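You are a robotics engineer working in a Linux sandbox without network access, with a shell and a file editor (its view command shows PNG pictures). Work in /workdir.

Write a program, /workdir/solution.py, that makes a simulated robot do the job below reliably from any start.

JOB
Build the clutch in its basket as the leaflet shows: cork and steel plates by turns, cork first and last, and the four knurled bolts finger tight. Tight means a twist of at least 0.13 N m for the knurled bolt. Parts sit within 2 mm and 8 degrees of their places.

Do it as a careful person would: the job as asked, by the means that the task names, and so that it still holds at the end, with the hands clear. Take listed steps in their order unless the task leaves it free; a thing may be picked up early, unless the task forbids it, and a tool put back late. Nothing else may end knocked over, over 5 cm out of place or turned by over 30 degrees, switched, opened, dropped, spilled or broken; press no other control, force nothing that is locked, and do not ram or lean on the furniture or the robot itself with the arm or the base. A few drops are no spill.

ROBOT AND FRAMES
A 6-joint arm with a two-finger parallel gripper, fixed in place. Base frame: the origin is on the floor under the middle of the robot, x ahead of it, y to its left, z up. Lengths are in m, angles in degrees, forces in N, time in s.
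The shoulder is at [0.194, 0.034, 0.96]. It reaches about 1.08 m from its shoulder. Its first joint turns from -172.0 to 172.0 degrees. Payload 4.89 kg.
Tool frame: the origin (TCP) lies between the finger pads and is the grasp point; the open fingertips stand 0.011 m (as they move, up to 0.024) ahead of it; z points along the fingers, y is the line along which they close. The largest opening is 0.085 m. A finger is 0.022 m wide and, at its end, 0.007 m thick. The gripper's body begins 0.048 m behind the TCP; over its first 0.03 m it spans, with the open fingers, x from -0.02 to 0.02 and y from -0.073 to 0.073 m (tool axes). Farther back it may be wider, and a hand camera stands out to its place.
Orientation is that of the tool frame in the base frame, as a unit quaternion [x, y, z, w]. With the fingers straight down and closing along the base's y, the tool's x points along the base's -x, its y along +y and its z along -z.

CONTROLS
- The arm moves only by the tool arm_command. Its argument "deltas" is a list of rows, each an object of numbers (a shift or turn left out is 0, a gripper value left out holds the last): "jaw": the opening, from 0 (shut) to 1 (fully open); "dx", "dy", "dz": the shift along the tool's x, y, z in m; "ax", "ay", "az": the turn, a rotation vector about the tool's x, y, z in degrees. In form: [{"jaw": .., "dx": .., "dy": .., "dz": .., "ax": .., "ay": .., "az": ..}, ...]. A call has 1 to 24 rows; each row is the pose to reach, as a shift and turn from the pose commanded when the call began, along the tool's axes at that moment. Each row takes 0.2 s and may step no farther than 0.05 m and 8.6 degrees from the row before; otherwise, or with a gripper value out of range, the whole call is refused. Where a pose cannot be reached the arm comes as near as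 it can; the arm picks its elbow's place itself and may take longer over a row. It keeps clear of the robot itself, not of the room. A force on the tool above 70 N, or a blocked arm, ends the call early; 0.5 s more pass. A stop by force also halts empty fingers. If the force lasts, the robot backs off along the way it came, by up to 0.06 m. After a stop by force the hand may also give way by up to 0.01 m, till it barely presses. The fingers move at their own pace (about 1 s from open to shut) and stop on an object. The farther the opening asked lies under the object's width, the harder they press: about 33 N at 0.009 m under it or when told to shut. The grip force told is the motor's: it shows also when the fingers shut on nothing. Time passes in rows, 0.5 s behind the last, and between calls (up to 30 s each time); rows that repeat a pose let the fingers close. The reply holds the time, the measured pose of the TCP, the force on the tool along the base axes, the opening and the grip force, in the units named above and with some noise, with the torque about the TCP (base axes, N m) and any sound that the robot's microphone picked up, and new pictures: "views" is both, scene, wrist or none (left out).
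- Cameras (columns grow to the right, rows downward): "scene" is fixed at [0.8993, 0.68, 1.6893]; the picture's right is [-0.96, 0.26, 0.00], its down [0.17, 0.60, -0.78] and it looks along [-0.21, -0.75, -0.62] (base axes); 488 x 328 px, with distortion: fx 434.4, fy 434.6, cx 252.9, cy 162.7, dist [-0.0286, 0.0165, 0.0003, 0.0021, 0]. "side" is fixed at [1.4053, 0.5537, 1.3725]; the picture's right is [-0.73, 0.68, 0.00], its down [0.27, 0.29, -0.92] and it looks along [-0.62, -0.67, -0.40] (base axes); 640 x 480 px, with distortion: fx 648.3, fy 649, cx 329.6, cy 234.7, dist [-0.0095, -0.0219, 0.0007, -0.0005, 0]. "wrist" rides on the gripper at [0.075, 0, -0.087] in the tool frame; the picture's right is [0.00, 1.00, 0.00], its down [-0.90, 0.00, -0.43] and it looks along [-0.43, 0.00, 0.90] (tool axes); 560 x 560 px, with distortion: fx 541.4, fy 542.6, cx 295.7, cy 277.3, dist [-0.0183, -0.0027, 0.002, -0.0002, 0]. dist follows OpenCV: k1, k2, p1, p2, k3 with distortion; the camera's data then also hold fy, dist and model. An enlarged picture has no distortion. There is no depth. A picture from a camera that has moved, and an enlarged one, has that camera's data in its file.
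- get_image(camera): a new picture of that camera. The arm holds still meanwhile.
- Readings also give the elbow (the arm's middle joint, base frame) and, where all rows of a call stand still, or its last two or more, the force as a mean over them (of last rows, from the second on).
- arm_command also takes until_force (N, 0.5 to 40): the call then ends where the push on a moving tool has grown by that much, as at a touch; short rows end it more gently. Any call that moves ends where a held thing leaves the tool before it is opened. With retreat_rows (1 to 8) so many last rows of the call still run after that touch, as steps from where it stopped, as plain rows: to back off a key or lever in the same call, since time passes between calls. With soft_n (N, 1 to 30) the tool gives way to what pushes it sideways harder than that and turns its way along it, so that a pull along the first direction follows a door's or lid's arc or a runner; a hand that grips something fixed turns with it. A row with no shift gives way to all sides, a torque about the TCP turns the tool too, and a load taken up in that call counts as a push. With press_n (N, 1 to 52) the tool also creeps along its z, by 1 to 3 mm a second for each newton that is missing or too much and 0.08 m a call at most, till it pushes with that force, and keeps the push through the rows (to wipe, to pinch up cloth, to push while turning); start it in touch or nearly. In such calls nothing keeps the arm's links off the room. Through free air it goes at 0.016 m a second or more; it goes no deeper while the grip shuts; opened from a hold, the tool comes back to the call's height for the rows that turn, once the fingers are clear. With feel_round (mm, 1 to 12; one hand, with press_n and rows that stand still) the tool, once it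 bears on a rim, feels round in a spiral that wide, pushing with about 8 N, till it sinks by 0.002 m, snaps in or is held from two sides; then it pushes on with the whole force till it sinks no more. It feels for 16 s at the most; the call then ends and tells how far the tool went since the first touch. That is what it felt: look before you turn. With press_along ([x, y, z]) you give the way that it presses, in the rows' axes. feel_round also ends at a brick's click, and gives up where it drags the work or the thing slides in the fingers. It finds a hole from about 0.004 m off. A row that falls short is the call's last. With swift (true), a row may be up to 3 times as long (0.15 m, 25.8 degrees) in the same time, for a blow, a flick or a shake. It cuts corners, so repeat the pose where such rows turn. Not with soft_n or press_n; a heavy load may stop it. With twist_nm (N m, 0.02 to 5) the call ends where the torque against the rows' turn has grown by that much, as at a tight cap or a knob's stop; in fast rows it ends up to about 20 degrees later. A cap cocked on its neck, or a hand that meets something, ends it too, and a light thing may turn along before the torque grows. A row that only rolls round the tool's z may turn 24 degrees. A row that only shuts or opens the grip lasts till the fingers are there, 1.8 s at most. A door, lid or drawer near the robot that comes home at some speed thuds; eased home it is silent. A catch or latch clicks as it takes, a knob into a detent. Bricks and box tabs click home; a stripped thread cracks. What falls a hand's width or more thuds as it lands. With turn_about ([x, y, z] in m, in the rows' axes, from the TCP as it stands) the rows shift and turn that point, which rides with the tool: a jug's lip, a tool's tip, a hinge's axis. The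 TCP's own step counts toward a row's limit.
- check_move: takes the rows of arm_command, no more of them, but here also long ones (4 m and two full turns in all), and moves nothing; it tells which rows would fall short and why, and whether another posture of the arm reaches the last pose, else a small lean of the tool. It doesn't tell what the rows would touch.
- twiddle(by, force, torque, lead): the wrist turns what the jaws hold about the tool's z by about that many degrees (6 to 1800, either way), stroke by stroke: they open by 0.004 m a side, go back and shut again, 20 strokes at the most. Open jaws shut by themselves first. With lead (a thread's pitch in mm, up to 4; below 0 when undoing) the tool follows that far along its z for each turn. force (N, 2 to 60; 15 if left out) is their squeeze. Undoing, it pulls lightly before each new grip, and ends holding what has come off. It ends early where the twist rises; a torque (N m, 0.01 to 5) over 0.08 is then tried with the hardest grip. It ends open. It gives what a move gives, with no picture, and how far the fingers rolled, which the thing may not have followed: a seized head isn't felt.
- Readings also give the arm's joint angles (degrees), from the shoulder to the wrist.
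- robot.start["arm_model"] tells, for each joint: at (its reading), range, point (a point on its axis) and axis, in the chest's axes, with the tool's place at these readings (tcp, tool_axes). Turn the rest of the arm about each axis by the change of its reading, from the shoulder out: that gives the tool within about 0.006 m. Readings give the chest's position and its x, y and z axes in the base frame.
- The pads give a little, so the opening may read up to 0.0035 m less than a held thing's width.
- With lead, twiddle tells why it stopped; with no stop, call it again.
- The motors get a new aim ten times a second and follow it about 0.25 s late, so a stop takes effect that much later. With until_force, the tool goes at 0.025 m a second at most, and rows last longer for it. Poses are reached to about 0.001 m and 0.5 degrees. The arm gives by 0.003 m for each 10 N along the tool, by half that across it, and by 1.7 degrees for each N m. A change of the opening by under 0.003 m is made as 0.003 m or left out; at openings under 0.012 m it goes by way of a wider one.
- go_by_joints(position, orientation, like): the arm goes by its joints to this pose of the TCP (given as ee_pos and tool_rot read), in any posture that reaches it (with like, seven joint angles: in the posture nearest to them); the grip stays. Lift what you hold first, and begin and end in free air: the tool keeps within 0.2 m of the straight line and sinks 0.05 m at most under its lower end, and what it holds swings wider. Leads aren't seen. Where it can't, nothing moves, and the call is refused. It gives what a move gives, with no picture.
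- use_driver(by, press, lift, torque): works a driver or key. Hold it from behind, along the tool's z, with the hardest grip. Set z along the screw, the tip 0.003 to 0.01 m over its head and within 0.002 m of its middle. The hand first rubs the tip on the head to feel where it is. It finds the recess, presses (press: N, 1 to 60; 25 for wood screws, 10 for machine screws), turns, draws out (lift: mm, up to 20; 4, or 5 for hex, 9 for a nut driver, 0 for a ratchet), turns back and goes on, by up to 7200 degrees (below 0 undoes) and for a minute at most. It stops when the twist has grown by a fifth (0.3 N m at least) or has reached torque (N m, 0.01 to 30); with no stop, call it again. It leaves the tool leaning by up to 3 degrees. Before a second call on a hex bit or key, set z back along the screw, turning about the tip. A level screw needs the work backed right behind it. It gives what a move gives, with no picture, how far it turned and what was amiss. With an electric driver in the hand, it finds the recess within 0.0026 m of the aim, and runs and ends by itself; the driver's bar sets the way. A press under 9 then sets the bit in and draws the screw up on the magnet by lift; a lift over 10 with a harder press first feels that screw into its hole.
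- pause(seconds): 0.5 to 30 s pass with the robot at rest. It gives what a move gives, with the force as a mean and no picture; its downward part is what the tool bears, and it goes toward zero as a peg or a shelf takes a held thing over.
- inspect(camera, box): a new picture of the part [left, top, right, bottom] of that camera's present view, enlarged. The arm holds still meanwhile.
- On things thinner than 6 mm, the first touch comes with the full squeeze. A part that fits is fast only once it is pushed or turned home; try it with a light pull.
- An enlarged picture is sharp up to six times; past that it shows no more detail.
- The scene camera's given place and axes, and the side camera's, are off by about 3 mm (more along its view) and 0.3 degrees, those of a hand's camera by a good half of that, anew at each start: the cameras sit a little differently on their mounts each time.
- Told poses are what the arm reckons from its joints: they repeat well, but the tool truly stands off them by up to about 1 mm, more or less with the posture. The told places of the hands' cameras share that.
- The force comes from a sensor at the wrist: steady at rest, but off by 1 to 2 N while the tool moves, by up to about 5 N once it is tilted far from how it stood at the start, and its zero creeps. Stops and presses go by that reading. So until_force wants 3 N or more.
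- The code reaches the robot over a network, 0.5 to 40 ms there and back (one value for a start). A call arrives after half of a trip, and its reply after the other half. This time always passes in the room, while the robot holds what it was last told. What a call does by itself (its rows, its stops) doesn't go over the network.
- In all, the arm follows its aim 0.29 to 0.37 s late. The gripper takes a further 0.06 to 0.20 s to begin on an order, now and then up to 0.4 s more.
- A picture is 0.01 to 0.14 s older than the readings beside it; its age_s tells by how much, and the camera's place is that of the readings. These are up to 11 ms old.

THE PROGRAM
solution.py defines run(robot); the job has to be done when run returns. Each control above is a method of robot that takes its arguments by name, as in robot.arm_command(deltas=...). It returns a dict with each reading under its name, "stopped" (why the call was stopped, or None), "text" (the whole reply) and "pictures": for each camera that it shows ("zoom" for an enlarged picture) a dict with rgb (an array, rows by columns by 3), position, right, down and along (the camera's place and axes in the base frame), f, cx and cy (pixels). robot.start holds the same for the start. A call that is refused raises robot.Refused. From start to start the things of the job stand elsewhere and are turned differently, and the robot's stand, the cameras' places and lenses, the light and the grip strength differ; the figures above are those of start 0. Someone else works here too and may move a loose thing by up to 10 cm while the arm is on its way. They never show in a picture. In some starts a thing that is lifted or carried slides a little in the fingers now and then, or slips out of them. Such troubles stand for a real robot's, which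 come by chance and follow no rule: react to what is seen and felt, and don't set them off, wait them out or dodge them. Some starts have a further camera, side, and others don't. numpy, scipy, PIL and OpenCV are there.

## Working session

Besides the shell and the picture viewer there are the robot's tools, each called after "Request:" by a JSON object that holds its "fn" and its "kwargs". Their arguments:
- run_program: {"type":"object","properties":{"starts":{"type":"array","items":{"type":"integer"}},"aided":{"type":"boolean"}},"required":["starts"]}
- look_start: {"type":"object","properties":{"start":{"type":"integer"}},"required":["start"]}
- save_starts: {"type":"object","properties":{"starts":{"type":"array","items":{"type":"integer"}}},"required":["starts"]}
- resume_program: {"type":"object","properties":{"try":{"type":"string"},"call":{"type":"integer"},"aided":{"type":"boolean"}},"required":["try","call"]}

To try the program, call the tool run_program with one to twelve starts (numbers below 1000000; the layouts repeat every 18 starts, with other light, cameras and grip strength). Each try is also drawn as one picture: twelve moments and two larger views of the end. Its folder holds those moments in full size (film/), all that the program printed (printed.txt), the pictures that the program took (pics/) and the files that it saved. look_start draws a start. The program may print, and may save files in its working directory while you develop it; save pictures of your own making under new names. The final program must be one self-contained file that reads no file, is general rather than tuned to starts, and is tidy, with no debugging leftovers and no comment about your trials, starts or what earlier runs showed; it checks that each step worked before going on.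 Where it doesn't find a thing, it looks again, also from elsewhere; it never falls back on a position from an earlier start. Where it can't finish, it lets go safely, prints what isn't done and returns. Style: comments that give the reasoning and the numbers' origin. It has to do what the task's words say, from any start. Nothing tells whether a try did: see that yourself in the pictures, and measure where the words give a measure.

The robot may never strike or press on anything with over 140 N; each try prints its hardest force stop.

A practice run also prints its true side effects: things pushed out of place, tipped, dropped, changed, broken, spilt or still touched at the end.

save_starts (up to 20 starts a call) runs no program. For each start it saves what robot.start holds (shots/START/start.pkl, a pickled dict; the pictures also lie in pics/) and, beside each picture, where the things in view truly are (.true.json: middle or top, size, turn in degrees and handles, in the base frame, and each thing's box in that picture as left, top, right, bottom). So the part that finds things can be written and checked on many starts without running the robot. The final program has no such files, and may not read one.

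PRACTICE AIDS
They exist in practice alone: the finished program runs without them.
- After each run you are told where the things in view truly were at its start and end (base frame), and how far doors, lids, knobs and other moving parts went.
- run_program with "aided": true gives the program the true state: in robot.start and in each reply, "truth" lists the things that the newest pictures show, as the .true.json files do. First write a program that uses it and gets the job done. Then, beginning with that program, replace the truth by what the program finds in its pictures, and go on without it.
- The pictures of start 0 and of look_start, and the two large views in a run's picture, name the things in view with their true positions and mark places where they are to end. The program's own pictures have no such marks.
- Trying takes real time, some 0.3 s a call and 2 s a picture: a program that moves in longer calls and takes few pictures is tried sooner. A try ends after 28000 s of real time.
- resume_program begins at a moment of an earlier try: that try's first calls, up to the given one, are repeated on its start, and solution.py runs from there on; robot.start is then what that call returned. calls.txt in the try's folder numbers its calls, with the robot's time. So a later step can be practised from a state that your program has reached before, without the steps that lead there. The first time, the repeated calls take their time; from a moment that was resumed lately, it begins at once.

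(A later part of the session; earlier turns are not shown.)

```bash
cd /workdir && cat src/d_bench.py
```

```text
# --------------------------------------------------------------------------------------------
# Finding the things on the bench
# --------------------------------------------------------------------------------------------

LARGE = (PRESSURE_PLATE, HUB, CORK, STEEL, WASHER)  # what may lie on top comes first
SMALL = (SPRING, BOLT, BUTTON)
LIKELY = 0.3  # right poses have a likeness of 0.45 to 0.95, empty places of under 0.2


def tilts(*angles, step):
    """Turns that lay the upright axis over by these angles, toward all sides."""
    return [turn(heading(a), angle) for angle in angles
            for a in np.linspace(0, 360, max(1, round(360 * np.sin(np.radians(angle)) / step)), False)]


def lattice(level, step, heights=(0,)):
    across = np.arange(-level, level + step / 2, step)
    return np.array(list(itertools.product(across, across, heights)), float)


def likeness(views, shape, pose, others):
    """How well a pose explains the pictures, from 0 to 1: by edges, less where the colour is
    wrong. Half a part in its own colour is enough, as bright metal mirrors what is round it."""
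    colour = colour_share(views, shape, pose, others, shape.colours)
    return support(views, shape, pose, others) * min(1, 0.2 + 1.6 * colour)


def resting(shape, R, point):
    """The pose, so turned, whose middle is over a point and whose lowest part is level with it."""
    points = (shape.skin - shape.middle) @ R.T
    return Pose(point - R @ shape.middle - Z * points[:, 2].min(), R)


def levelled(shape, pose):
    """A part that shows within a few degrees of upright (or upside down) stands on a level
    face; that tells more than the pictures do about a small one."""
    up = Z * np.sign(pose.axis[2])
    if angle_between(pose.axis, up) > (5 if shape.radius < 20 else 0):
        return pose
    return pose.turned(swing(pose.axis, up), pose(shape.middle))


def small_tilts(shape):
    return tilts(0, 22, 48, 70, 90, step=21) + ([] if shape is SPRING else tilts(112, 180, step=30))


def settled(views, shape, pose, others):
    """The pose that fits the pictures, from a rough one whose turn about its axis is unknown."""
    if shape in SMALL:
        return refine(views, shape, pose, (3, 3, 12, 12), others, (2, 1.2, 0.7))
    pose = refine(views, shape, pose, (4, 5, 6, 0.1), others, (4, 2.6))
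    if shape.period:
        turned = [pose @ upright(0 * Z, a) for a in np.arange(0, shape.period, 3)]
        pose, = best_guesses(views, shape, turned, lattice(1, 1), 1.0, others, 1)
    return refine(views, shape, pose, (3, 4, 4, 4), others, (2, 1.2, 0.7))


def identify(views, shape, spot, others):
    """How a part lies that shows over a spot of the bench's top: its likeness and pose."""
    def fit(guess):
        pose = settled(views, shape, guess, others)
        sunk = pose(shape.skin)[:, 2].min() < spot[2] - 3
        return likeness(views, shape, pose, others) * (0.5 if sunk else 1), pose

    if shape in SMALL:
        guesses = [resting(shape, R, spot) for R in small_tilts(shape)]
        guesses = best_guesses(views, shape, guesses, lattice(7.5, 1.5, range(0, 23, 2)), 0.9, others, 6)
        return max(map(fit, guesses), key=first)
    fits = []
    for lying in (tilts(0, step=1), tilts(8, 17, step=8)):
        if all(like < 0.55 for like, _ in fits):
            guesses = [resting(shape, R, spot + Z * lift) for R in lying for lift in (0, BOARD_TOP, RAIL_TOP)]
            fits += map(fit, best_guesses(views, shape, guesses, lattice(10, 2, (0, 3)), 1.6, others, len(fits) + 1))
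    return max(fits, key=first)


def find_fallen(views, shape, clutch, furniture, loose):
    """How a part lies that fell on the clutch or against it: its likeness and pose. Every tilt
    of it is lowered over every spot that has no known part, till it touches something."""
    half, basket = 210, clutch[0].pose
    cells = basket.p + lattice(half, 1)
    tops = [thing.shape.top[thing.shape.cell_of(thing.pose.local(cells))] + thing.pose.p[2] for thing in clutch + furniture]
    ground = np.max(tops, 0).clip(basket.p[2]).reshape(2 * half + 1, -1)
    spots = lattice(65 + shape.radius, 2 if shape.radius < 20 else 3)
    for thing in loose:
        if thing.shape is shape:
            spots = spots[np.linalg.norm((basket.p + spots - thing.centre)[:, :2], axis=1) > shape.radius / 2]

    def rise(points):
        i, j = np.moveaxis(np.int32(points[..., :2] - basket.p[:2] + half + 0.5).clip(0, 2 * half), -1, 0)
        return ground[i, j] - points[..., 2]

    def lowered(pose):
        return spots + np.outer(np.partition(rise(spots[:, None] + pose(shape.skin[:100])), -3)[:, -3], Z)

    def fit(guess):
        pose = settled(views, shape, guess, clutch)
        sunk = np.mean(rise(pose(shape.skin)) > 3) > 0.2
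        return likeness(views, shape, pose, clutch) * (0.5 if sunk else 1), pose

    if shape is HUB:  # its posts and splines show too much for their turn to be left open
        lying = [R @ turn(Z, a) for R in tilts(0, 8, 17, 27, 39, step=10) for a in range(0, 90, 10)]
    else:
        lying = small_tilts(shape) if shape in SMALL else tilts(0, 8, 17, 27, 37, 47, 57, 67, 77, step=10)
    guesses = [resting(shape, R, basket(BASKET_RIM * Z)) for R in lying]
    return max(map(fit, best_guesses(views, shape, guesses, lowered, 1.2 if shape in SMALL else 2, count=14)), key=first)


# How a part shows from above: its colours, the heights at which it may show, the ring that it
# fills and the ring that it leaves free.
MARKS = {PRESSURE_PLATE: ([BRASS, YELLOW], (6, 20), (0, 50), (56, 62)),
         HUB: ([GREY, DARK], (6,), (0, 50), (56, 62)),
         CORK: ([BROWN], (6, 20), (43, 52), (30, 38)),
         STEEL: ([GREY, DARK], (6, 20), (43, 51), (28, 35)),
         WASHER: ([BRASS, YELLOW], (6, 20), (11, 17), (20, 24)),
         SPRING: ([YELLOW], (12, 20), (0, 8), (18, 23)),
         BOLT: ([BLACK, DARK], (12, 20, 32), (0, 8), (20, 25)),
         BUTTON: ([GREY], (12, 20, 32), (0, 6), (16, 21))}


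class Plan:
    """A piece of the bench from above, put together from the labels of several pictures.
    Rows run along the x axis of `frame`, whose origin is the piece's middle."""
    CELL = 2.0

    def __init__(self, views, frame, depth, width):
        self.views, self.frame = views, frame
        self.size = np.int32([depth / self.CELL, width / self.CELL])
        self.labels = [view.labels.copy() for view in views]

    def place(self, cell, height=0.0):
        return self.frame([*self.CELL * (cell - self.size / 2), height])

    def cells(self, points):
        return np.int32(np.rint(self.frame.local(points)[:, :2] / self.CELL + self.size / 2))

    def hide(self, thing, margin=1.0):
        for view, labels in zip(self.views, self.labels):
            labels[view.silhouette(thing, margin)] = UNSEEN

    def keep_to(self, outline):
        """Paints over all that lies beyond an outline: the floor is as grey as steel."""
        for view, labels in zip(self.views, self.labels):
            u, v = np.meshgrid(*map(np.arange, labels.shape[::-1]))
            cells = self.cells(view.on_plane(np.dstack([u, v]), self.frame.p[2]).reshape(-1, 3))
            inside = outline[tuple(np.clip(cells, 0, self.size - 1).T)]
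            labels[inside.reshape(labels.shape) == 0] = GREEN

    def share(self, colours, height):
        """Per cell, the share of the pictures that show one of the colours at that height."""
        hits = seen = np.zeros(self.size, np.uint8)
        table = np.uint8(np.isin(np.arange(256), colours))
        for view, labels in zip(self.views, self.labels):
            origin, row, column = (view.camera.local(self.place(np.array(cell), height))
                                   for cell in ((0, 0), (1, 0), (0, 1)))
            warped = cv2.warpPerspective(
                labels, view.matrix @ np.array([column - origin, row - origin, origin]).T,
                self.size[::-1], flags=cv2.INTER_NEAREST | cv2.WARP_INVERSE_MAP)
            hits, seen = hits + cv2.LUT(warped, table), seen + (warped != UNSEEN)
        return np.float32(hits) / np.maximum(seen, 1)

    def ring(self, share, inner, outer):
        """The mean of a map over a ring round each cell."""
        n = int(outer / self.CELL) + 1
        radius = self.CELL * np.hypot(*np.mgrid[-n:n + 1, -n:n + 1])
        kernel = np.float32((radius >= inner) & (radius <= outer))
        return cv2.filter2D(share, -1, kernel / kernel.sum(), borderType=cv2.BORDER_CONSTANT)

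    def spots(self, shape):
        """The spots of the bench's top over which the shape's mark shows, the clearest first."""
        colours, heights, filled, free = MARKS[shape]
        shares = [self.share(colours, height) for height in heights]
        score = np.max([self.ring(s, *filled) - 0.7 * self.ring(s, *free) for s in shares], 0)
        while score.max() > 0.22:
            cell = np.array(np.unravel_index(score.argmax(), score.shape))
            yield self.place(cell), score.max()
            cv2.circle(score, cell[::-1], int(max(filled[1], 18) / self.CELL), 0, -1)

    def views_of(self, point, radius, count=3):
        """The pictures that show most of what is round a point, the nearest first."""
        round_it = point + [r * heading(a) for r in (radius, radius / 2) for a in range(0, 360, 30)]

        def shown(view):
            pixels = view.project(round_it)
            u, v = np.int32(pixels[view.frames(pixels)]).T
            return (view.labels[v, u] != UNSEEN).sum() / len(round_it)
        views = sorted(self.views, key=lambda v: np.linalg.norm(v.camera.p - point) / 3000 - shown(v))
        return views[:1] + [view for view in views[1:count] if shown(view) > 0.3]


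def bench_top(plan, base):
    """The cells that belong to the bench (all that its green encloses) and can be reached."""
    parts, _ = ndimage.label(cv2.blur(plan.share([GREEN], 0), (7, 7)) > 0.9)
    green = np.argwhere(parts == np.bincount(parts.ravel(), minlength=2)[1:].argmax() + 1)
    top, reached = np.zeros((2, *plan.size), np.uint8)
    cv2.fillConvexPoly(top, cv2.convexHull(np.int32(green[:, ::-1])), 1)
    cv2.circle(reached, plan.cells(base[None])[0, ::-1], int(REACH / plan.CELL), 1, -1)
    return top * reached


def find_leaflet(plan):
    """The leaflet's stand, as a list of one or none: paper that hides more of the bench than
    any part does, and whose straight edge toward the robot is its foot."""
    patch = cv2.blur(plan.share([GREY, DARK, RED, BLACK, BRASS, BROWN, MIXED], 0), (5, 5)) > 0.7
    parts, _ = ndimage.label(ndimage.binary_opening(patch, np.ones((9, 9))))
    large = plan.CELL ** 2 * np.bincount(parts.ravel()) > 1.5 * np.pi * HUB.radius ** 2
    # Its drawings, in the parts' own colours, leave holes in the paper.
    whole = ndimage.binary_opening(ndimage.binary_fill_holes(patch), np.ones((9, 9)))
    points = plan.CELL * (np.argwhere(ndimage.binary_propagation(large[parts] & (parts > 0), mask=whole)) - plan.size / 2)
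    if not len(points):
        return []

    def front(yaw):
        ahead = points @ heading(yaw)[:2]
        return points[ahead > np.percentile(ahead, 99.8) - 6]
    yaw = max(np.arange(-50, 50, 0.5), key=lambda a: len(front(a)))
    ahead, along = (front(yaw) @ turn(Z, yaw)[:2, :2]).T
    foot = upright(0 * Z, yaw) @ Pose([ahead.max() + 3, (along.min() + along.max()) / 2, 0])
    return [Thing(LEAFLET, plan.frame @ foot)]


def find_boards(plan, others):
    """The wooden boards: of each size the rectangle that holds most wood, with green round it."""
    wood, green = (cv2.resize(plan.share([colour], BOARD_TOP), None, fx=0.5, fy=0.5,
                              interpolation=cv2.INTER_AREA) for colour in (WOOD, GREEN))
    cell, boards, yaws = 2 * plan.CELL, [], np.arange(0, 180, 4)
    for shapes, count in (([RACK], 2), ([PEG_BOARD, BOLT_BOARD, WASHER_BOARD], 3)):
        n = int(shapes[0].radius / cell) + 5
        cells = cell * np.dstack([*np.mgrid[-n:n + 1, -n:n + 1], np.zeros((2 * n + 1,) * 2)])
        scores = []
        for yaw in yaws:
            beyond = (abs(cells @ turn(Z, yaw)) - shapes[0].skin.max(0))[..., :2].max(2)
            inside, rim = (np.float32(m / m.sum()) for m in (beyond < 0, (beyond > 0) & (beyond < 9)))
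            scores.append(cv2.filter2D(wood - 2 * green, -1, inside) + cv2.filter2D(green - wood, -1, rim) / 2)
        scores = np.array(scores)
        for _ in range(count):
            if scores.max() < 0.4:
                break
            yaw, *at = np.unravel_index(scores.argmax(), scores.shape)
            pose = upright(plan.place(2 * np.array(at) + 0.5), plan.frame.yaw + yaws[yaw])
            views, fits = plan.views_of(pose.p, shapes[0].radius, 4), []
            for shape in shapes:
                guesses = [pose @ upright(0 * Z, half + a) for half in range(0, shape.period, 180) for a in (-2, 0, 2)]
                guess, = best_guesses(views, shape, guesses, lattice(20, 2), 2, others, 1)
                fits.append(Thing(shape, refine(views, shape, guess, (4, 0.1, 0.01, 2), others, (2.4, 1.5))))
            boards.append(max(fits, key=lambda t: support(views, t.shape, t.pose, others)))
            taken = cv2.convexHull(plan.cells(boards[-1].skin)[:, ::-1] // 2)
            taken = cv2.dilate(cv2.fillConvexPoly(np.zeros(wood.shape, np.uint8), taken, 1), np.ones((3, 3))) > 0
            wood[taken] = scores[:, taken] = 0
    return boards


def find_parts(plan, shape, count, others):
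    """Up to so many parts of a shape, the surest first. They are hidden in the plan, so that
    their colours don't mislead the search for the next shape."""
    found = []
    for spot, mark in itertools.islice(plan.spots(shape), count + (5 if shape in SMALL else 2)):
        if sum(t.sure > 1.6 for t in found) == count:
            break
        like, pose = identify(plan.views_of(spot, shape.radius + 8), shape, spot, others)
        thing = Thing(shape, pose, mark + like)
        note("  ", shape.name, spot.round(), round(mark, 2), thing.centre.round(), round(like, 2))  #D
        if thing.sure > 0.8 and all(np.linalg.norm(thing.centre - t.centre) > 10 for t in found):
            found.append(thing)
    found = sorted(found, key=lambda thing: -thing.sure)[:count]
    for thing in found:
        plan.hide(thing)
    return found


def bare_spots(plan, top):
    """Spots of the bench's top, each with the radius within which all is green."""
    green = np.uint8(cv2.blur(plan.share([GREEN], 0), (3, 3)) > 0.5) * top
    clear = plan.CELL * cv2.distanceTransform(green, cv2.DIST_L2, 5)
    return [(plan.place(cell), clear[tuple(cell)]) for cell in 6 * np.argwhere(clear[::6, ::6] > 30)]


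def find_things(views, basket, base, known, wanted):
    """Surveys the bench: gives its furniture (leaflet and boards), the loose parts and the
    bare spots."""
    plan = Plan(views, basket @ Pose(-70 * X), 760, 1560)
    top = bench_top(plan, base)
    plan.keep_to(top)
    bare = bare_spots(plan, top)
    for thing in known:
        plan.hide(thing)
    furniture = find_leaflet(plan)
    for thing in furniture:
        plan.hide(thing, 6)
    furniture += find_boards(plan, known)
    loose = []
    for shape in LARGE + SMALL:
        if wanted[shape]:
            loose += find_parts(plan, shape, wanted[shape], known + loose)
    return furniture, loose, bare


def lies_on(upper, lower):
    """Whether, seen from above, one thing hides a piece of the other."""
    if upper is lower or level_distance(upper.centre, lower.centre) > 130:
        return False
    a, b = upper.skin, lower.skin
    gap, below = cKDTree(b[:, :2]).query(a[:, :2], distance_upper_bound=1.2)
    over = np.isfinite(gap)
    return over.sum() > 5 and np.mean(a[over, 2] - b[below[over], 2]) > 1


def basket_in(view, guess, base):
    """Looks for the basket's red, square base plate near a guess. Gives the middle of the red,
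    and the basket's pose (x toward the robot) or None."""
    red = cv2.morphologyEx(np.uint8(view.labels == RED), cv2.MORPH_OPEN, np.ones((3, 3)))
    points = view.on_plane(np.argwhere(red)[:, ::-1], guess[2])
    points = points[np.linalg.norm(points - guess, axis=1) < 170]
    if len(points) < 100:
        return guess, None
    middle, sides, yaw = cv2.minAreaRect(np.float32(points[:, :2]))
    middle, eye = np.append(middle, guess[2]), view.camera.p
    # Its apparent size tells how far below the camera it really is.
    pose = upright(eye + (middle - eye) * BASE_SIDE / max(sides) - 7 * Z,
                   yaw + 90 * round(wrap(bearing(base - middle) - yaw) / 90))
    pose = refine([view], BASKET, pose, (5, 15, 0.1, 3), reaches=(5, 3, 2, 1.2))
    return middle, pose if support([view], BASKET, pose, within=1) > LIKELY else None
```

```bash
cd /workdir && cat src/e_plan.py
```

```text
# --------------------------------------------------------------------------------------------
# Planning grasps and ways
# --------------------------------------------------------------------------------------------

# Behind the fingers: the gripper's body as the task gives it, its thicker back, and the camera.
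HAND = np.array([[(-20, -73, -78), (20, 73, -48)], [(-40, -45, -190), (40, 45, -70)],
                 [(58, -17, -118), (99, 17, -78)]])
HOUSING = 70.0  # a ball of this radius holds a wrist motor
RELEASE = 2.0  # each finger backs off by this much to let go


def hand_boxes(opening, spread=0.0):
    return np.concatenate([finger_boxes(opening, spread), HAND])


def lowest(tool, boxes):
    """The height of the lowest corner of boxes that ride on the tool."""
    return tool.p[2] + (boxes * tool.R[2]).min(1).sum(1).min()


class Room:
    """What the hand has to keep clear of: the bench's top, and points all over the things."""

    def __init__(self, kinematics, floor, things, thinned=1):
        self.kinematics, self.floor = kinematics, floor
        self.points = cKDTree(np.concatenate([thing.skin[::thinned] for thing in things]))

    def gap(self, tool, boxes, enough, spare=4):
        """How far boxes on the tool, and the wrist, stay from everything, up to `enough`.
        A pose out of reach has no gap."""
        if not self.kinematics.allows(tool, spare):
            return 0.0
        wrist = self.points.query(self.kinematics.housings(tool), distance_upper_bound=2 * HOUSING)[0]
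        gap = min(enough, lowest(tool, boxes) - self.floor, wrist.min() - HOUSING)
        for low, high in boxes:
            if gap <= 0:
                return 0.0
            near = self.points.query_ball_point(tool((low + high) / 2), np.linalg.norm(high - low) / 2 + gap,
                                                return_sorted=False)
            if near:
                p = tool.local(self.points.data[near])
                gap = min(gap, np.linalg.norm(np.maximum(low - p, p - high).clip(0), axis=1).min())
        return gap

    def arch(self, start, end, boxes, aside=0 * Z):
        """The corners of the lowest way up, across and down that keeps 12 mm clear, or None.
        Carried low, a part that slips doesn't fall far. After its first 50 mm, the rise may
        slant `aside`."""
        for height in self.floor + np.geomspace(20, 420, 22):
            a, b = (pose + Z * max(0, height - pose.p[2]) for pose in (start, end))
            across = [start + Z * min(a.p[2] - start.p[2], 50), a + aside, b] if aside.any() else [a, b]
            poses = itertools.chain(across, *(self.kinematics.path(*pair, 20) for pair in itertools.pairwise(across)))
            if all(self.gap(pose, boxes, 12, 2.5) >= 12 for pose in poses):
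                corners = [start, *across, end]
                return [pose for pose, after in itertools.pairwise(corners) if (pose.p != after.p).any()
                        or (pose.R != after.R).any()] + [end]
        return None

    def way(self, start, end, boxes, home):
        """The corners of a clear way, or None. At the edge of its reach the arm can't go
        straight up or straight across; then the way leads through `home`."""
        def to_home(pose):
            asides = [far * heading(a) for far in (0, 70, 160) for a in range(0, 360, 45 if far else 360)]
            return next(filter(None, (self.arch(pose, home, boxes, aside) for aside in asides)), None)

        corners = self.arch(start, end, boxes)
        if corners is None:
            out, back = to_home(start), to_home(end)
            corners = out and back and out + back[-2::-1]
        return corners and corners[1:]


class Grasp:
    """A tool pose in a part's frame, with the part's width there and a cost: 0 is a deep,
    straight hold, and about 10 stands for as much risk as 30 degrees of lean. Fingers that
    shut farther than `least` don't have the part."""

    def __init__(self, point, closing, pointing, depth, width, cost, least=None):
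        R = np.array([np.cross(closing, pointing), closing, pointing]).T
        self.tool = Pose(point + pointing * (depth - fingertip(width)), R)
        self.width, self.cost, self.least = width, cost, least or max(width - 5, width / 2)


# Where the large parts are held: radius and height of the spot, its bearings, the width there,
# and how far the tips go past it. The plates are wider than the hand opens, so they are pinched
# across their wall at a tab or tooth; the hub is held across two posts, the pressure plate by
# its boss with the fingers between the holes.
HOLDS = {WASHER: (0, 1, range(0, 180, 10), 35.6, (3, 2, 1.2, 0.4)),
         HUB: (0, 40, (45, 135), 61.8, (7,)),
         CORK: (49.65, 1.5, range(0, 360, 45), 18.5, (3.5, 2.3, 0.9)),
         STEEL: (45.35, 1, range(0, 360, 45), 14.1, (3, 1.8, 0.4)),
         PRESSURE_PLATE: (0, 10, (0, 90), 22.7, (4.5,))}
# Radius and thickness of their outer rims.
RIMS = {WASHER: (17.8, 2), HUB: (52.4, FLANGE), CORK: (53, 3), STEEL: (52.4, 2), PRESSURE_PLATE: (52.4, 4)}
# The small parts are held by a cylinder: its lower and upper end, and its width. The thin ones
# serve for taking a part out of a tight spot.
BARRELS = {BUTTON: [(STEM, 18.5, 17.0), (1, STEM, 9.2)],
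           SPRING: [(0, 24, 16.1)],
           BOLT: [(16.7, 26.3, HEAD), (1.2, SHANK, 5.9)]}


def grasps(part):
    """The ways to hold a part as it lies."""
    shape, up = part.shape, part.pose.R[2]
    if shape in HOLDS:
        radius, height, bearings, width, depths = HOLDS[shape]
        ways = [(slant, 0) for slant in (0, -10, 10, -20, 20)] + [(0, -6), (0, 6)]
        for a, sign, depth, (slant, aside) in itertools.product(bearings, (1, -1), depths, ways):
            # At a slant it is a corner of the 22 mm wide finger that goes deepest.
            left = depth - 11 * abs(np.sin(np.radians(slant)))
            if left > 0.3:
                yield Grasp(radius * heading(a) + aside * heading(a + 90) + height * Z, sign * heading(a),
                            turn(heading(a), slant) @ -Z * np.sign(up[2]), left, width,
                            4 * (depths[0] - left) + 2 * abs(aside))
        return
    for foot, top, width in BARRELS[shape]:
        line = np.linspace(foot, top, 41)[:, None] * Z
        middle = line.mean(0)
        for a, slant in itertools.product(bearing(up) + np.arange(0, 360, 15), range(-180, 180, 9)):
            closing = heading(a)
            pointing = turn(closing, slant) @ -Z
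            if abs(closing @ up) > 0.55 or angle_between(pointing, -up) > 58:
                continue
            axes = np.array([pointing, np.cross(closing, pointing)]).T
            deep, wide = ((line - middle) @ axes).T
            wider = (shape.skin[shape.skin @ closing > width / 2 + 0.5] - middle) @ axes
            for depth, aside in itertools.product((7, 5.5, 4, 2.5, 1, -0.5, -2, -4), (0, -2.5, 2.5, -5, 5, -8, 8)):
                # The pads touch the cylinder along a line; the more of it, the firmer the hold.
                held = (top - foot) * np.mean((deep < depth - 0.5) & (abs(wide - aside) < 10))
                if held > (5 if len(wider) else 3) and not ((wider[:, 0] < depth + 1) & (abs(wider[:, 1] - aside) < 12)).any():
                    cost = 2 * max(0, 9 - held) + 0.2 * abs(aside) + 15 * abs(closing @ up) + 8 * (len(wider) > 0)
                    yield Grasp(middle + aside * axes[:, 1], closing, pointing, depth, width, cost)


def rough_grasps(part):
    """Holds that serve only for laying a part elsewhere. A large one that stands steeply is
    pinched by the faces of its rim. A small one that lies hemmed in is taken across in any
    direction, though it may turn as the fingers shut."""
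    shape, up = part.shape, part.pose.R[2]
    if shape in LARGE:
        radius, thickness = RIMS[shape]
        for a, sign, slant in itertools.product(range(0, 360, 15), (1, -1), range(-30, 31, 15)):
            yield Grasp(radius * heading(a) + Z * thickness / 2, sign * Z, -heading(a + slant), 9, thickness, abs(slant) / 5)
        return
    heavy = Z * np.mean(BARRELS[shape][0][:2])
    level = unit(np.cross(up, unit(np.cross(Z, up)) if abs(up[2]) < 0.9 else X))
    for a, slant, aside in itertools.product(range(0, 360, 10), range(-30, 31, 15), range(-6, 7, 3)):
        closing = turn(up, a) @ level
        pointing = turn(closing, slant) @ -up
        sideways = np.cross(closing, pointing)
        across = (shape.skin[abs((shape.skin - heavy) @ sideways - aside) < 11] - heavy) @ closing
        point = heavy + aside * sideways + closing * (across.min() + across.max()) / 2
        for depth in 6, 3:
            width = np.ptp(across)
            yield Grasp(point, closing, pointing, depth, width, 10 - depth + abs(aside) + width / 2, least=3)


def lean_cost(up):
    """Leaning costs more and more, and the camera had better be on the upper side.
    `up` is the upright direction in the tool's axes, or several of them."""
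    return (np.degrees(np.arccos(np.clip(-up[..., 2], -1, 1))) / 10) ** 2 + 6 * np.maximum(0, -up[..., 0])


def tightness(gap):
    """The cost of coming close: poses are right to about half a millimetre."""
    return np.inf if gap < 0.3 else 6 / gap - 2


def flipped(shape, pose):
    return pose.turned(turn(pose.R[:, 0], 180), pose(shape.middle))


def spins(shape, pose):
    """The poses that are the same for a part as the given one."""
    ends = [pose, flipped(shape, pose)] if shape is SPRING else [pose]
    return [end @ upright(0 * Z, a) for end in ends for a in range(0, 360, shape.period or 15)]


def plan_release(room, start, hold, width, places):
    """Of the places for a part that is held so, the one that is best to reach and to let go
    at, coming from the tool pose `start`; gives cost and place."""
    kinematics, boxes = room.kinematics, hand_boxes(width, RELEASE)
    roll, options = kinematics.joints(start)[5], []
    for place in places:
        tool = place @ hold
        if tool.axis[2] < -0.45 and kinematics.allows(tool) and kinematics.allows(tool + 80 * Z):
            options.append((lean_cost(tool.R[2]) + abs(kinematics.joints(tool)[5] - roll) / 90, place))
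    best = np.inf, None
    for cost, place in sorted(options, key=first):
        if cost < best[0]:
            best = min(best, (cost + tightness(room.gap(place @ hold, boxes, 3)), place), key=first)
    return best


def plan_grasp(room, part, choice, places):
    """The best grasp of a choice by which a part can be taken from where it is to one of the
    places, with the fingers' spread for taking it; or None."""
    if not places:
        return None
    ups, options = np.array([place.R[2] for place in places]), []
    for grasp in choice:
        arrival = lean_cost(ups @ grasp.tool.R).min()
        options.append((grasp.cost + lean_cost(part.pose.R[2] @ grasp.tool.R) + arrival, arrival, grasp))
    best_cost, best = 90, None
    for least, arrival, grasp in sorted(options, key=first):
        if least >= best_cost - 1:
            break
        tool = part.pose @ grasp.tool
        if not room.kinematics.allows(tool + 70 * Z):
            continue
        tight, spread = min((tightness(room.gap(tool, hand_boxes(grasp.width, spread), 3)) + extra, spread)
                            for spread, extra in ((4.5, 0), (2, 3)))
        if least + tight < best_cost - 1:
            cost = least + tight - arrival + plan_release(room, tool, grasp.tool, grasp.width, places)[0]
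            if cost < best_cost:
                best_cost, best = cost, (grasp, spread)
    note("   grasp cost", round(best_cost, 1), "of", len(options))  #D
    return best


def plan_views(room, start, point, distance):
    """Two tool poses for looking at a point: steeply from above, yet about 35 degrees apart,
    so that they tell its height."""
    kinematics, boxes, options = room.kinematics, hand_boxes(OPEN), []
    for side, lean in itertools.product(range(0, 360, 30), (43, 25, 7, -11, -29)):
        tool = view_pose(point, distance, side, lean)
        if room.gap(tool, boxes, 15, 6) >= 15:
            options.append((tool, kinematics.joints(tool)[5], abs(lean - STRAIGHT_DOWN)))
    roll = kinematics.joints(start)[5]

    def cost(pair):
        (a, roll_a, slant_a), (b, roll_b, slant_b) = pair
        apart = angle_between(a.R @ CAMERA_AXIS, b.R @ CAMERA_AXIS)
        return ((slant_a ** 2 + slant_b ** 2) / 40 + 3 * max(0, 35 - apart)
                + (abs(roll_a - roll) + abs(roll_b - roll_a)) / 15)
    return [tool for tool, _, _ in min(itertools.permutations(options, 2), key=cost, default=options)]
```

```bash
cd /workdir && sed -n 1,300p src/f_job.py
```

```text
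# --------------------------------------------------------------------------------------------
# The job
# --------------------------------------------------------------------------------------------

ATTEMPTS = 8  # at each step
STROKE = 330.0  # the wrist's last joint turns 175 degrees to either side
# The twists (N m) asked for in turn, each with the turn allowed for it. The job wants 0.13;
# a weak grip slips on the head a little under 0.2, so lower ones follow the first.
TWISTS = ((0.22, 400), (0.17, 150), (0.17, 300), (0.15, 150), (0.15, 300))


class Mishap(Exception):
    """Something didn't go as planned; the step is taken up again after a new look."""


class Step:
    """A part and its seat in the frame of the thing that guides it (basket or hub).
    It begins to enter at `entry` over the seat and may be let go up to `drop` over it."""

    def __init__(self, shape, guide, seat, entry, drop):
        self.shape, self.guide, self.seat, self.entry, self.drop = shape, guide, Pose(seat), entry, drop


def leaflet_steps():
    foot = BASKET_FLOOR + WASHER.height
    steps = [Step(WASHER, BASKET, BASKET_FLOOR * Z, 57 - BASKET_FLOOR, 4),
             Step(HUB, BASKET, foot * Z, BASKET_RIM - foot, 0)]
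    height = FLANGE
    for shape in [CORK, STEEL] * 3 + [CORK]:
        # The fingers can't follow a plate into the basket; it slides the rest of the way.
        rim = BASKET_RIM - foot - height
        guide, seat = (BASKET, foot + height) if shape is CORK else (HUB, height)
        steps.append(Step(shape, guide, seat * Z, rim + 3, rim + 3.5))
        height += shape.height
    steps.append(Step(PRESSURE_PLATE, HUB, height * Z, POST_TOP - height, 0))
    steps.append(Step(BUTTON, HUB, (height + PRESSURE_PLATE.height - 10) * Z, 10, 6))
    steps += [Step(SPRING, HUB, post + (height + 4) * Z, POST_TOP - height - 4, 5) for post in POSTS]
    # The bolts go in crosswise, so that the plate is drawn down evenly.
    steps += [Step(BOLT, HUB, POSTS[i] + (POST_TOP - LEAD_IN) * Z, LEAD_IN + 2, 3) for i in (0, 2, 1, 3)]
    return steps


def layings(shape):
    """The ways to lay a part down as (tilt, height of its fall), the best first. A bolt can't
    stand on its tip. Tilted by 110 degrees, a part that stood on its head rolls on its side."""
    if shape in LARGE:
        return (0, 1), (0, 4), (0, 12), (30, 1), (45, 1)
    lying = (90, 1), (90, 4), (110, 2), (90, 8), (55, 1), (30, 1)
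    return lying if shape is BOLT else ((0, 1), *lying)


class Job:
    def __init__(self, robot):
        self.robot, self.arm = robot, Arm(robot)
        self.steps = leaflet_steps()  # those still to do
        self.groups = {}  # basket and hub, each as one thing with what it carries
        self.built = {BASKET: [], HUB: []}  # what they carry, in their own frames
        self.furniture, self.loose, self.bare = [], [], []
        self.load = self.grasp = None  # the part in the hand (in the tool frame) and its hold

    # ---- what is where ----

    @property
    def basket(self):
        return self.groups[BASKET].pose

    @property
    def clutch(self):
        return list(self.groups.values())

    @property
    def home(self):
        """Over the basket, and higher than the leaflet, the tallest thing on the bench."""
        return Pose(self.basket.p + Z * (LEAFLET.height + 35), tool_axes(self.basket.yaw))

    def room(self, without=None, thinned=1):
        things = self.clutch + self.furniture + [t for t in self.loose if t is not without]
        return Room(self.arm.kinematics, self.basket.p[2], things, thinned)

    def seat(self, step):
        return self.groups[step.guide].pose @ step.seat

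    def others(self, part):
        return self.clutch + [thing for thing in self.loose if thing is not part]

    def forget(self, shape, pose):
        """Strikes out what was taken for a loose part of this shape at this place."""
        self.loose = [thing for thing in self.loose
                      if thing.shape is not shape or level_distance(thing.centre, pose(shape.middle)) > shape.radius]

    def resting_places(self, shape, tilt, lift):
        """Poses for laying a part down on the two best spots of bare bench: roomy, near the
        basket, and with reach to spare for a leaning hand. A tilted part has its upper end
        rather toward the robot, from where it is easy to take."""
        kinematics = self.arm.kinematics
        taken = cKDTree(np.concatenate([t.skin[:, :2] for t in self.clutch + self.furniture + self.loose]))
        spots = [(min(clear, taken.query(spot[:2])[0]) - shape.radius, spot) for spot, clear in self.bare]
        spots = [(level_distance(spot, self.basket.p) / 15 - min(clear, 60), spot) for clear, spot in spots if clear > 6]
        chosen, places = [], []
        for _, spot in sorted(spots, key=first):
            home = bearing(kinematics.base - spot)
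            if len(chosen) < 2 and all(level_distance(spot, other) > 100 for other in chosen) and all(
                    kinematics.allows(Pose(spot + 80 * heading(a), tool_axes(home))) for a in range(0, 360, 90)):
                chosen.append(spot)
                for aside in range(-90, 91, 45):
                    R = turn(heading(home + 90 + aside), tilt) @ turn(Z, aside)
                    places += spins(shape, resting(shape, R, spot + lift * Z))
        return places

    # ---- moving ----

    def go(self, target, opening=None):
        """To a pose, over whatever is in the way."""
        arm, room = self.arm, self.room(thinned=4)
        boxes = hand_boxes(arm.opening) if opening is None else \
            np.concatenate([hand_boxes(arm.opening), hand_boxes(opening)])
        if self.load:
            skin = self.load.skin
            boxes = np.concatenate([boxes, [[skin.min(0), skin.max(0)]]])
        corners = room.way(arm.aim, target, boxes, self.home)
        if corners is None:
            raise Mishap("no clear way")
        if not arm.move(*corners, opening=opening):
            raise Mishap(f"a move ended early ({arm.reply['stopped']})")

    def overhead(self, point, height):
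        """A tool pose that looks down on a point as steeply as the arm's reach allows."""
        side = bearing(self.arm.kinematics.base - point)
        for lean in range(25, -30, -10):
            tool = view_pose(point, height / np.cos(np.radians(STRAIGHT_DOWN - lean)), side, lean)
            if self.arm.kinematics.allows(tool):
                return tool
        return None

    # ---- looking ----

    def basket_guesses(self):
        """Places to look for the basket: first where the fixed cameras show most red (its base
        plate), then all round the robot. A bench is about 750 mm high."""
        for name, picture in self.robot.start["pictures"].items():
            if name != "wrist":
                view = View(picture)
                red = cv2.GaussianBlur(np.float32(view.labels == RED), (0, 0), view.f / 40)
                yield view.on_plane(np.array(np.unravel_index(red.argmax(), red.shape)[::-1]), 750)
        base = self.arm.kinematics.base
        for aside, far in itertools.product((0, 22, -22, 44, -44, 66, -66), (550, 780)):
            yield (base + far * heading(bearing(self.arm.aim.p - base) + aside)) * [1, 1, 0] + 750 * Z

    def spot_basket(self, guess):
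        """The basket's rough pose from one look at a guess, or a second at the red it shows."""
        for _ in range(2):
            tool = self.overhead(guess, 430)
            if tool is None or not self.arm.move(tool, opening=OPEN):
                return None
            guess, basket = basket_in(self.arm.look(), guess, self.arm.kinematics.base)
            if basket:
                return basket
        return None

    def find_basket(self):
        """Finds the basket, and with it the bench's height and the camera's place on the hand."""
        arm = self.arm
        for basket in filter(None, map(self.spot_basket, self.basket_guesses())):
            views, middle = [], basket(40 * Z)
            for side, lean in (0, 25), (-100, 25), (-100, 0), (0, -15), (0, 0), (100, 0), (100, 25):
                tool = view_pose(middle, 210, basket.yaw + side, lean)
                if arm.kinematics.allows(tool) and arm.move(tool):
                    views.append(arm.look(middle, 95))
            for _ in range(2):
                for view in views:
                    view.camera = view.told
                basket, mount = calibrate(views, basket)
            note("basket", basket.p.round(1), round(basket.yaw, 1), mount.p.round(2), turn_vector(mount.R).round(2), support(views, BASKET, basket))  #D
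            if support(views, BASKET, basket) > 0.4:
                arm.mount, self.groups[BASKET] = mount, Thing(BASKET, basket)
                return
        raise Mishap("the basket is nowhere to be seen")

    def survey(self, shift):
        """Looks over the whole bench from high up; the pictures overlap by about half."""
        arm, views = self.arm, []
        self.go(self.home)
        for x, y in [(100, y) for y in (110, 330, 550)] + [(-100, y) for y in range(550, -551, -220)] \
                + [(100, y) for y in (-550, -330, -110)]:
            tool = self.overhead(self.basket(shift + [x, y, 0]), 460)
            if tool is not None and arm.move(tool, opening=OPEN):
                views.append(arm.look())
        arm.cast = np.median([view.own_cast() for view in views], 0)
        for view in views:
            view.cast = arm.cast
        wanted = collections.Counter(step.shape for step in self.steps)
        self.furniture, self.loose, self.bare = find_things(
            views, self.basket, arm.kinematics.base, self.clutch, wanted)
        note("survey", len(views), "furniture", len(self.furniture), "missing", {s.name: n for s, n in (wanted - collections.Counter(t.shape for t in self.loose)).items()})  #D
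        keep("survey", views, self.furniture + self.loose)  #D

    def known(self):
        """The loose parts that are beyond doubt."""
        return [thing for thing in self.loose if thing.sure > 1.05]

    def missing(self):
        """The shapes of which fewer are known to lie about than are still needed."""
        return collections.Counter(step.shape for step in self.steps) \
            - collections.Counter(thing.shape for thing in self.known())

    def search_clutch(self, shape):
        """Looks for a part that fell on the clutch, where the survey doesn't look."""
        views = self.close_views(self.basket(50 * Z), 75 + 1.5 * shape.radius)
        like, pose = find_fallen(views, shape, self.clutch, self.furniture, self.known())
        note("  fallen", shape.name, round(like, 2), self.basket.local(pose(shape.middle)).round(1), "tilt", round(angle_between(pose.axis, Z)))  #D
        keep("fallen", views, [Thing(shape, pose)])  #D
        if like > 0.45:
            self.forget(shape, pose)
            self.loose.append(Thing(shape, pose, np.inf))

    def close_views(self, point, radius):
        views = []
        for tool in plan_views(self.room(thinned=4), self.arm.aim, point, 235):
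            self.go(tool, OPEN)
            views.append(self.arm.look(point, radius))
        if not views:
            raise Mishap("no place to look from")
        return views

    def study(self, part):
        """Looks at a loose part from close by and measures it and its neighbours."""
        radius = part.shape.radius + 45
        views = self.close_views(part.centre, radius)
        for thing in sorted(self.loose, key=lambda thing: (LARGE + SMALL).index(thing.shape)):
            if thing is part or level_distance(thing.centre, part.centre) < radius + thing.shape.radius / 2:
                others = self.others(thing)
                fits = [refine(views, thing.shape, thing.pose, (4, 4, 6, 4), others)]
                if thing.shape in SMALL or likeness(views, thing.shape, fits[0], others) < 0.55:
                    spot = np.append(thing.centre[:2], self.basket.p[2])
                    _, pose = identify(views, thing.shape, spot, others)
                    fits.append(refine(views, thing.shape, pose, (2, 2, 6, 4), others, (1.2, 0.7, 0.5)))
                like, pose = max(((likeness(views, thing.shape, pose, others), pose) for pose in fits), key=first)
                note("  study" if thing is part else "   beside", thing.shape.name, round(like, 2), pose(thing.shape.middle).round(1), (pose(thing.shape.middle) - thing.centre).round(1), "tilt", round(angle_between(pose.axis, Z), 1))  #D
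                if like > LIKELY:
                    thing.pose = levelled(thing.shape, pose)
                elif thing is part:
                    keep("lost", views, [part])  #D
                    self.loose.remove(part)
                    raise Mishap(f"the {part.shape.name} isn't where it was")
        keep("study", views, [part])  #D

    def measure_clutch(self, views, others=(), turned=True):
        """Basket and hub as the arm finds them in its present posture. The hub has play on
        the shaft: a few tenths of a millimetre and nearly three degrees. Unless it may have
        been `turned`, it is held close, as its posts are easily taken for the springs' coils."""
        basket, hub = self.groups[BASKET], self.groups.get(HUB)
        pose = refine(views, basket.shape, basket.pose, (0.6, 0.6, 0.02, 0.2),
                      [*others, hub] if hub else others, (1.5, 0.8, 0.5))
        if hub:
            hub.pose = refine(views, hub.shape, pose @ basket.pose.inverse() @ hub.pose,
                              (0.3, 0.02, 0.02, 1.5 if turned else 0.3), [*others, basket],
                              (2, 1.2, 0.7, 0.5) if turned else (0.8, 0.5))
        basket.pose = pose

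    def measure_load(self, view):
        """The part's pose between the fingers, where it may have slid or tipped."""
        shape, tool = self.load.shape, self.arm.pose
        guesses = [tool @ self.load.pose]
        if shape in SMALL:
            # One picture can't tell how far away so small a part is. So only the ways that it
            # can go are tried: out along the fingers, or a little across their ends.
            play, reaches = (0.15, 0.15, 0.3, 0.3), (0.7, 0.4)
            shifts = np.concatenate([np.outer(np.arange(0, 8, 0.25), Z), np.outer(np.arange(0, 2.5, 0.25), X)])
        else:
            play, reaches = (1.5, 1.0, 3, 3), (2, 1.2, 0.7, 0.4)
            shifts = np.array([(x, 0, z) for x in range(-10, 11) for z in range(-4, 9)])
            tips = tool(Z * fingertip(self.arm.opening))
            guesses += [guesses[0].turned(turn(tool.R[:, 1], a), tips) for a in range(-32, 33, 4) if a]

        def fit(guess):
            pose = refine([view], shape, guess, play, (), reaches)
            return likeness([view], shape, pose, ()), pose
        like, pose = fit(guesses[0])
        if like < 0.55:
            moved = max(map(fit, best_guesses([view], shape, guesses, shifts @ tool.R.T, reaches[-2])), key=first)
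            note("  unmoved", round(like, 2), "best", round(moved[0], 2))  #D
            if moved[0] > like + 0.1:
                like, pose = moved
        change = self.load.pose.inverse() @ tool.inverse() @ pose  #D
        note("  load", round(like, 2), "moved", (tool.local(pose(shape.middle)) - self.load.centre).round(2), (tool.R.T @ pose.R @ turn_vector(change.R)).round(1))  #D
        if like < LIKELY:
            keep("load", [view], [Thing(shape, pose)])  #D
            raise Mishap(f"the {shape.name} doesn't show in the hand")
        self.load.pose = tool.inverse() @ pose

    def in_seat(self, step):
        """Looks whether the step's part sits in its seat; gives its pose there, or None."""
        shape = step.shape
        views = self.close_views(self.seat(step)(shape.middle), 72)
        self.measure_clutch(views, [Thing(shape, self.seat(step))])
        seat = self.seat(step)
        if shape is BOLT:
            seat, = best_guesses(views, BOLT, [seat], np.outer(np.arange(-THREAD, 0.1, 0.5), Z), 0.6, self.clutch, 1)
```

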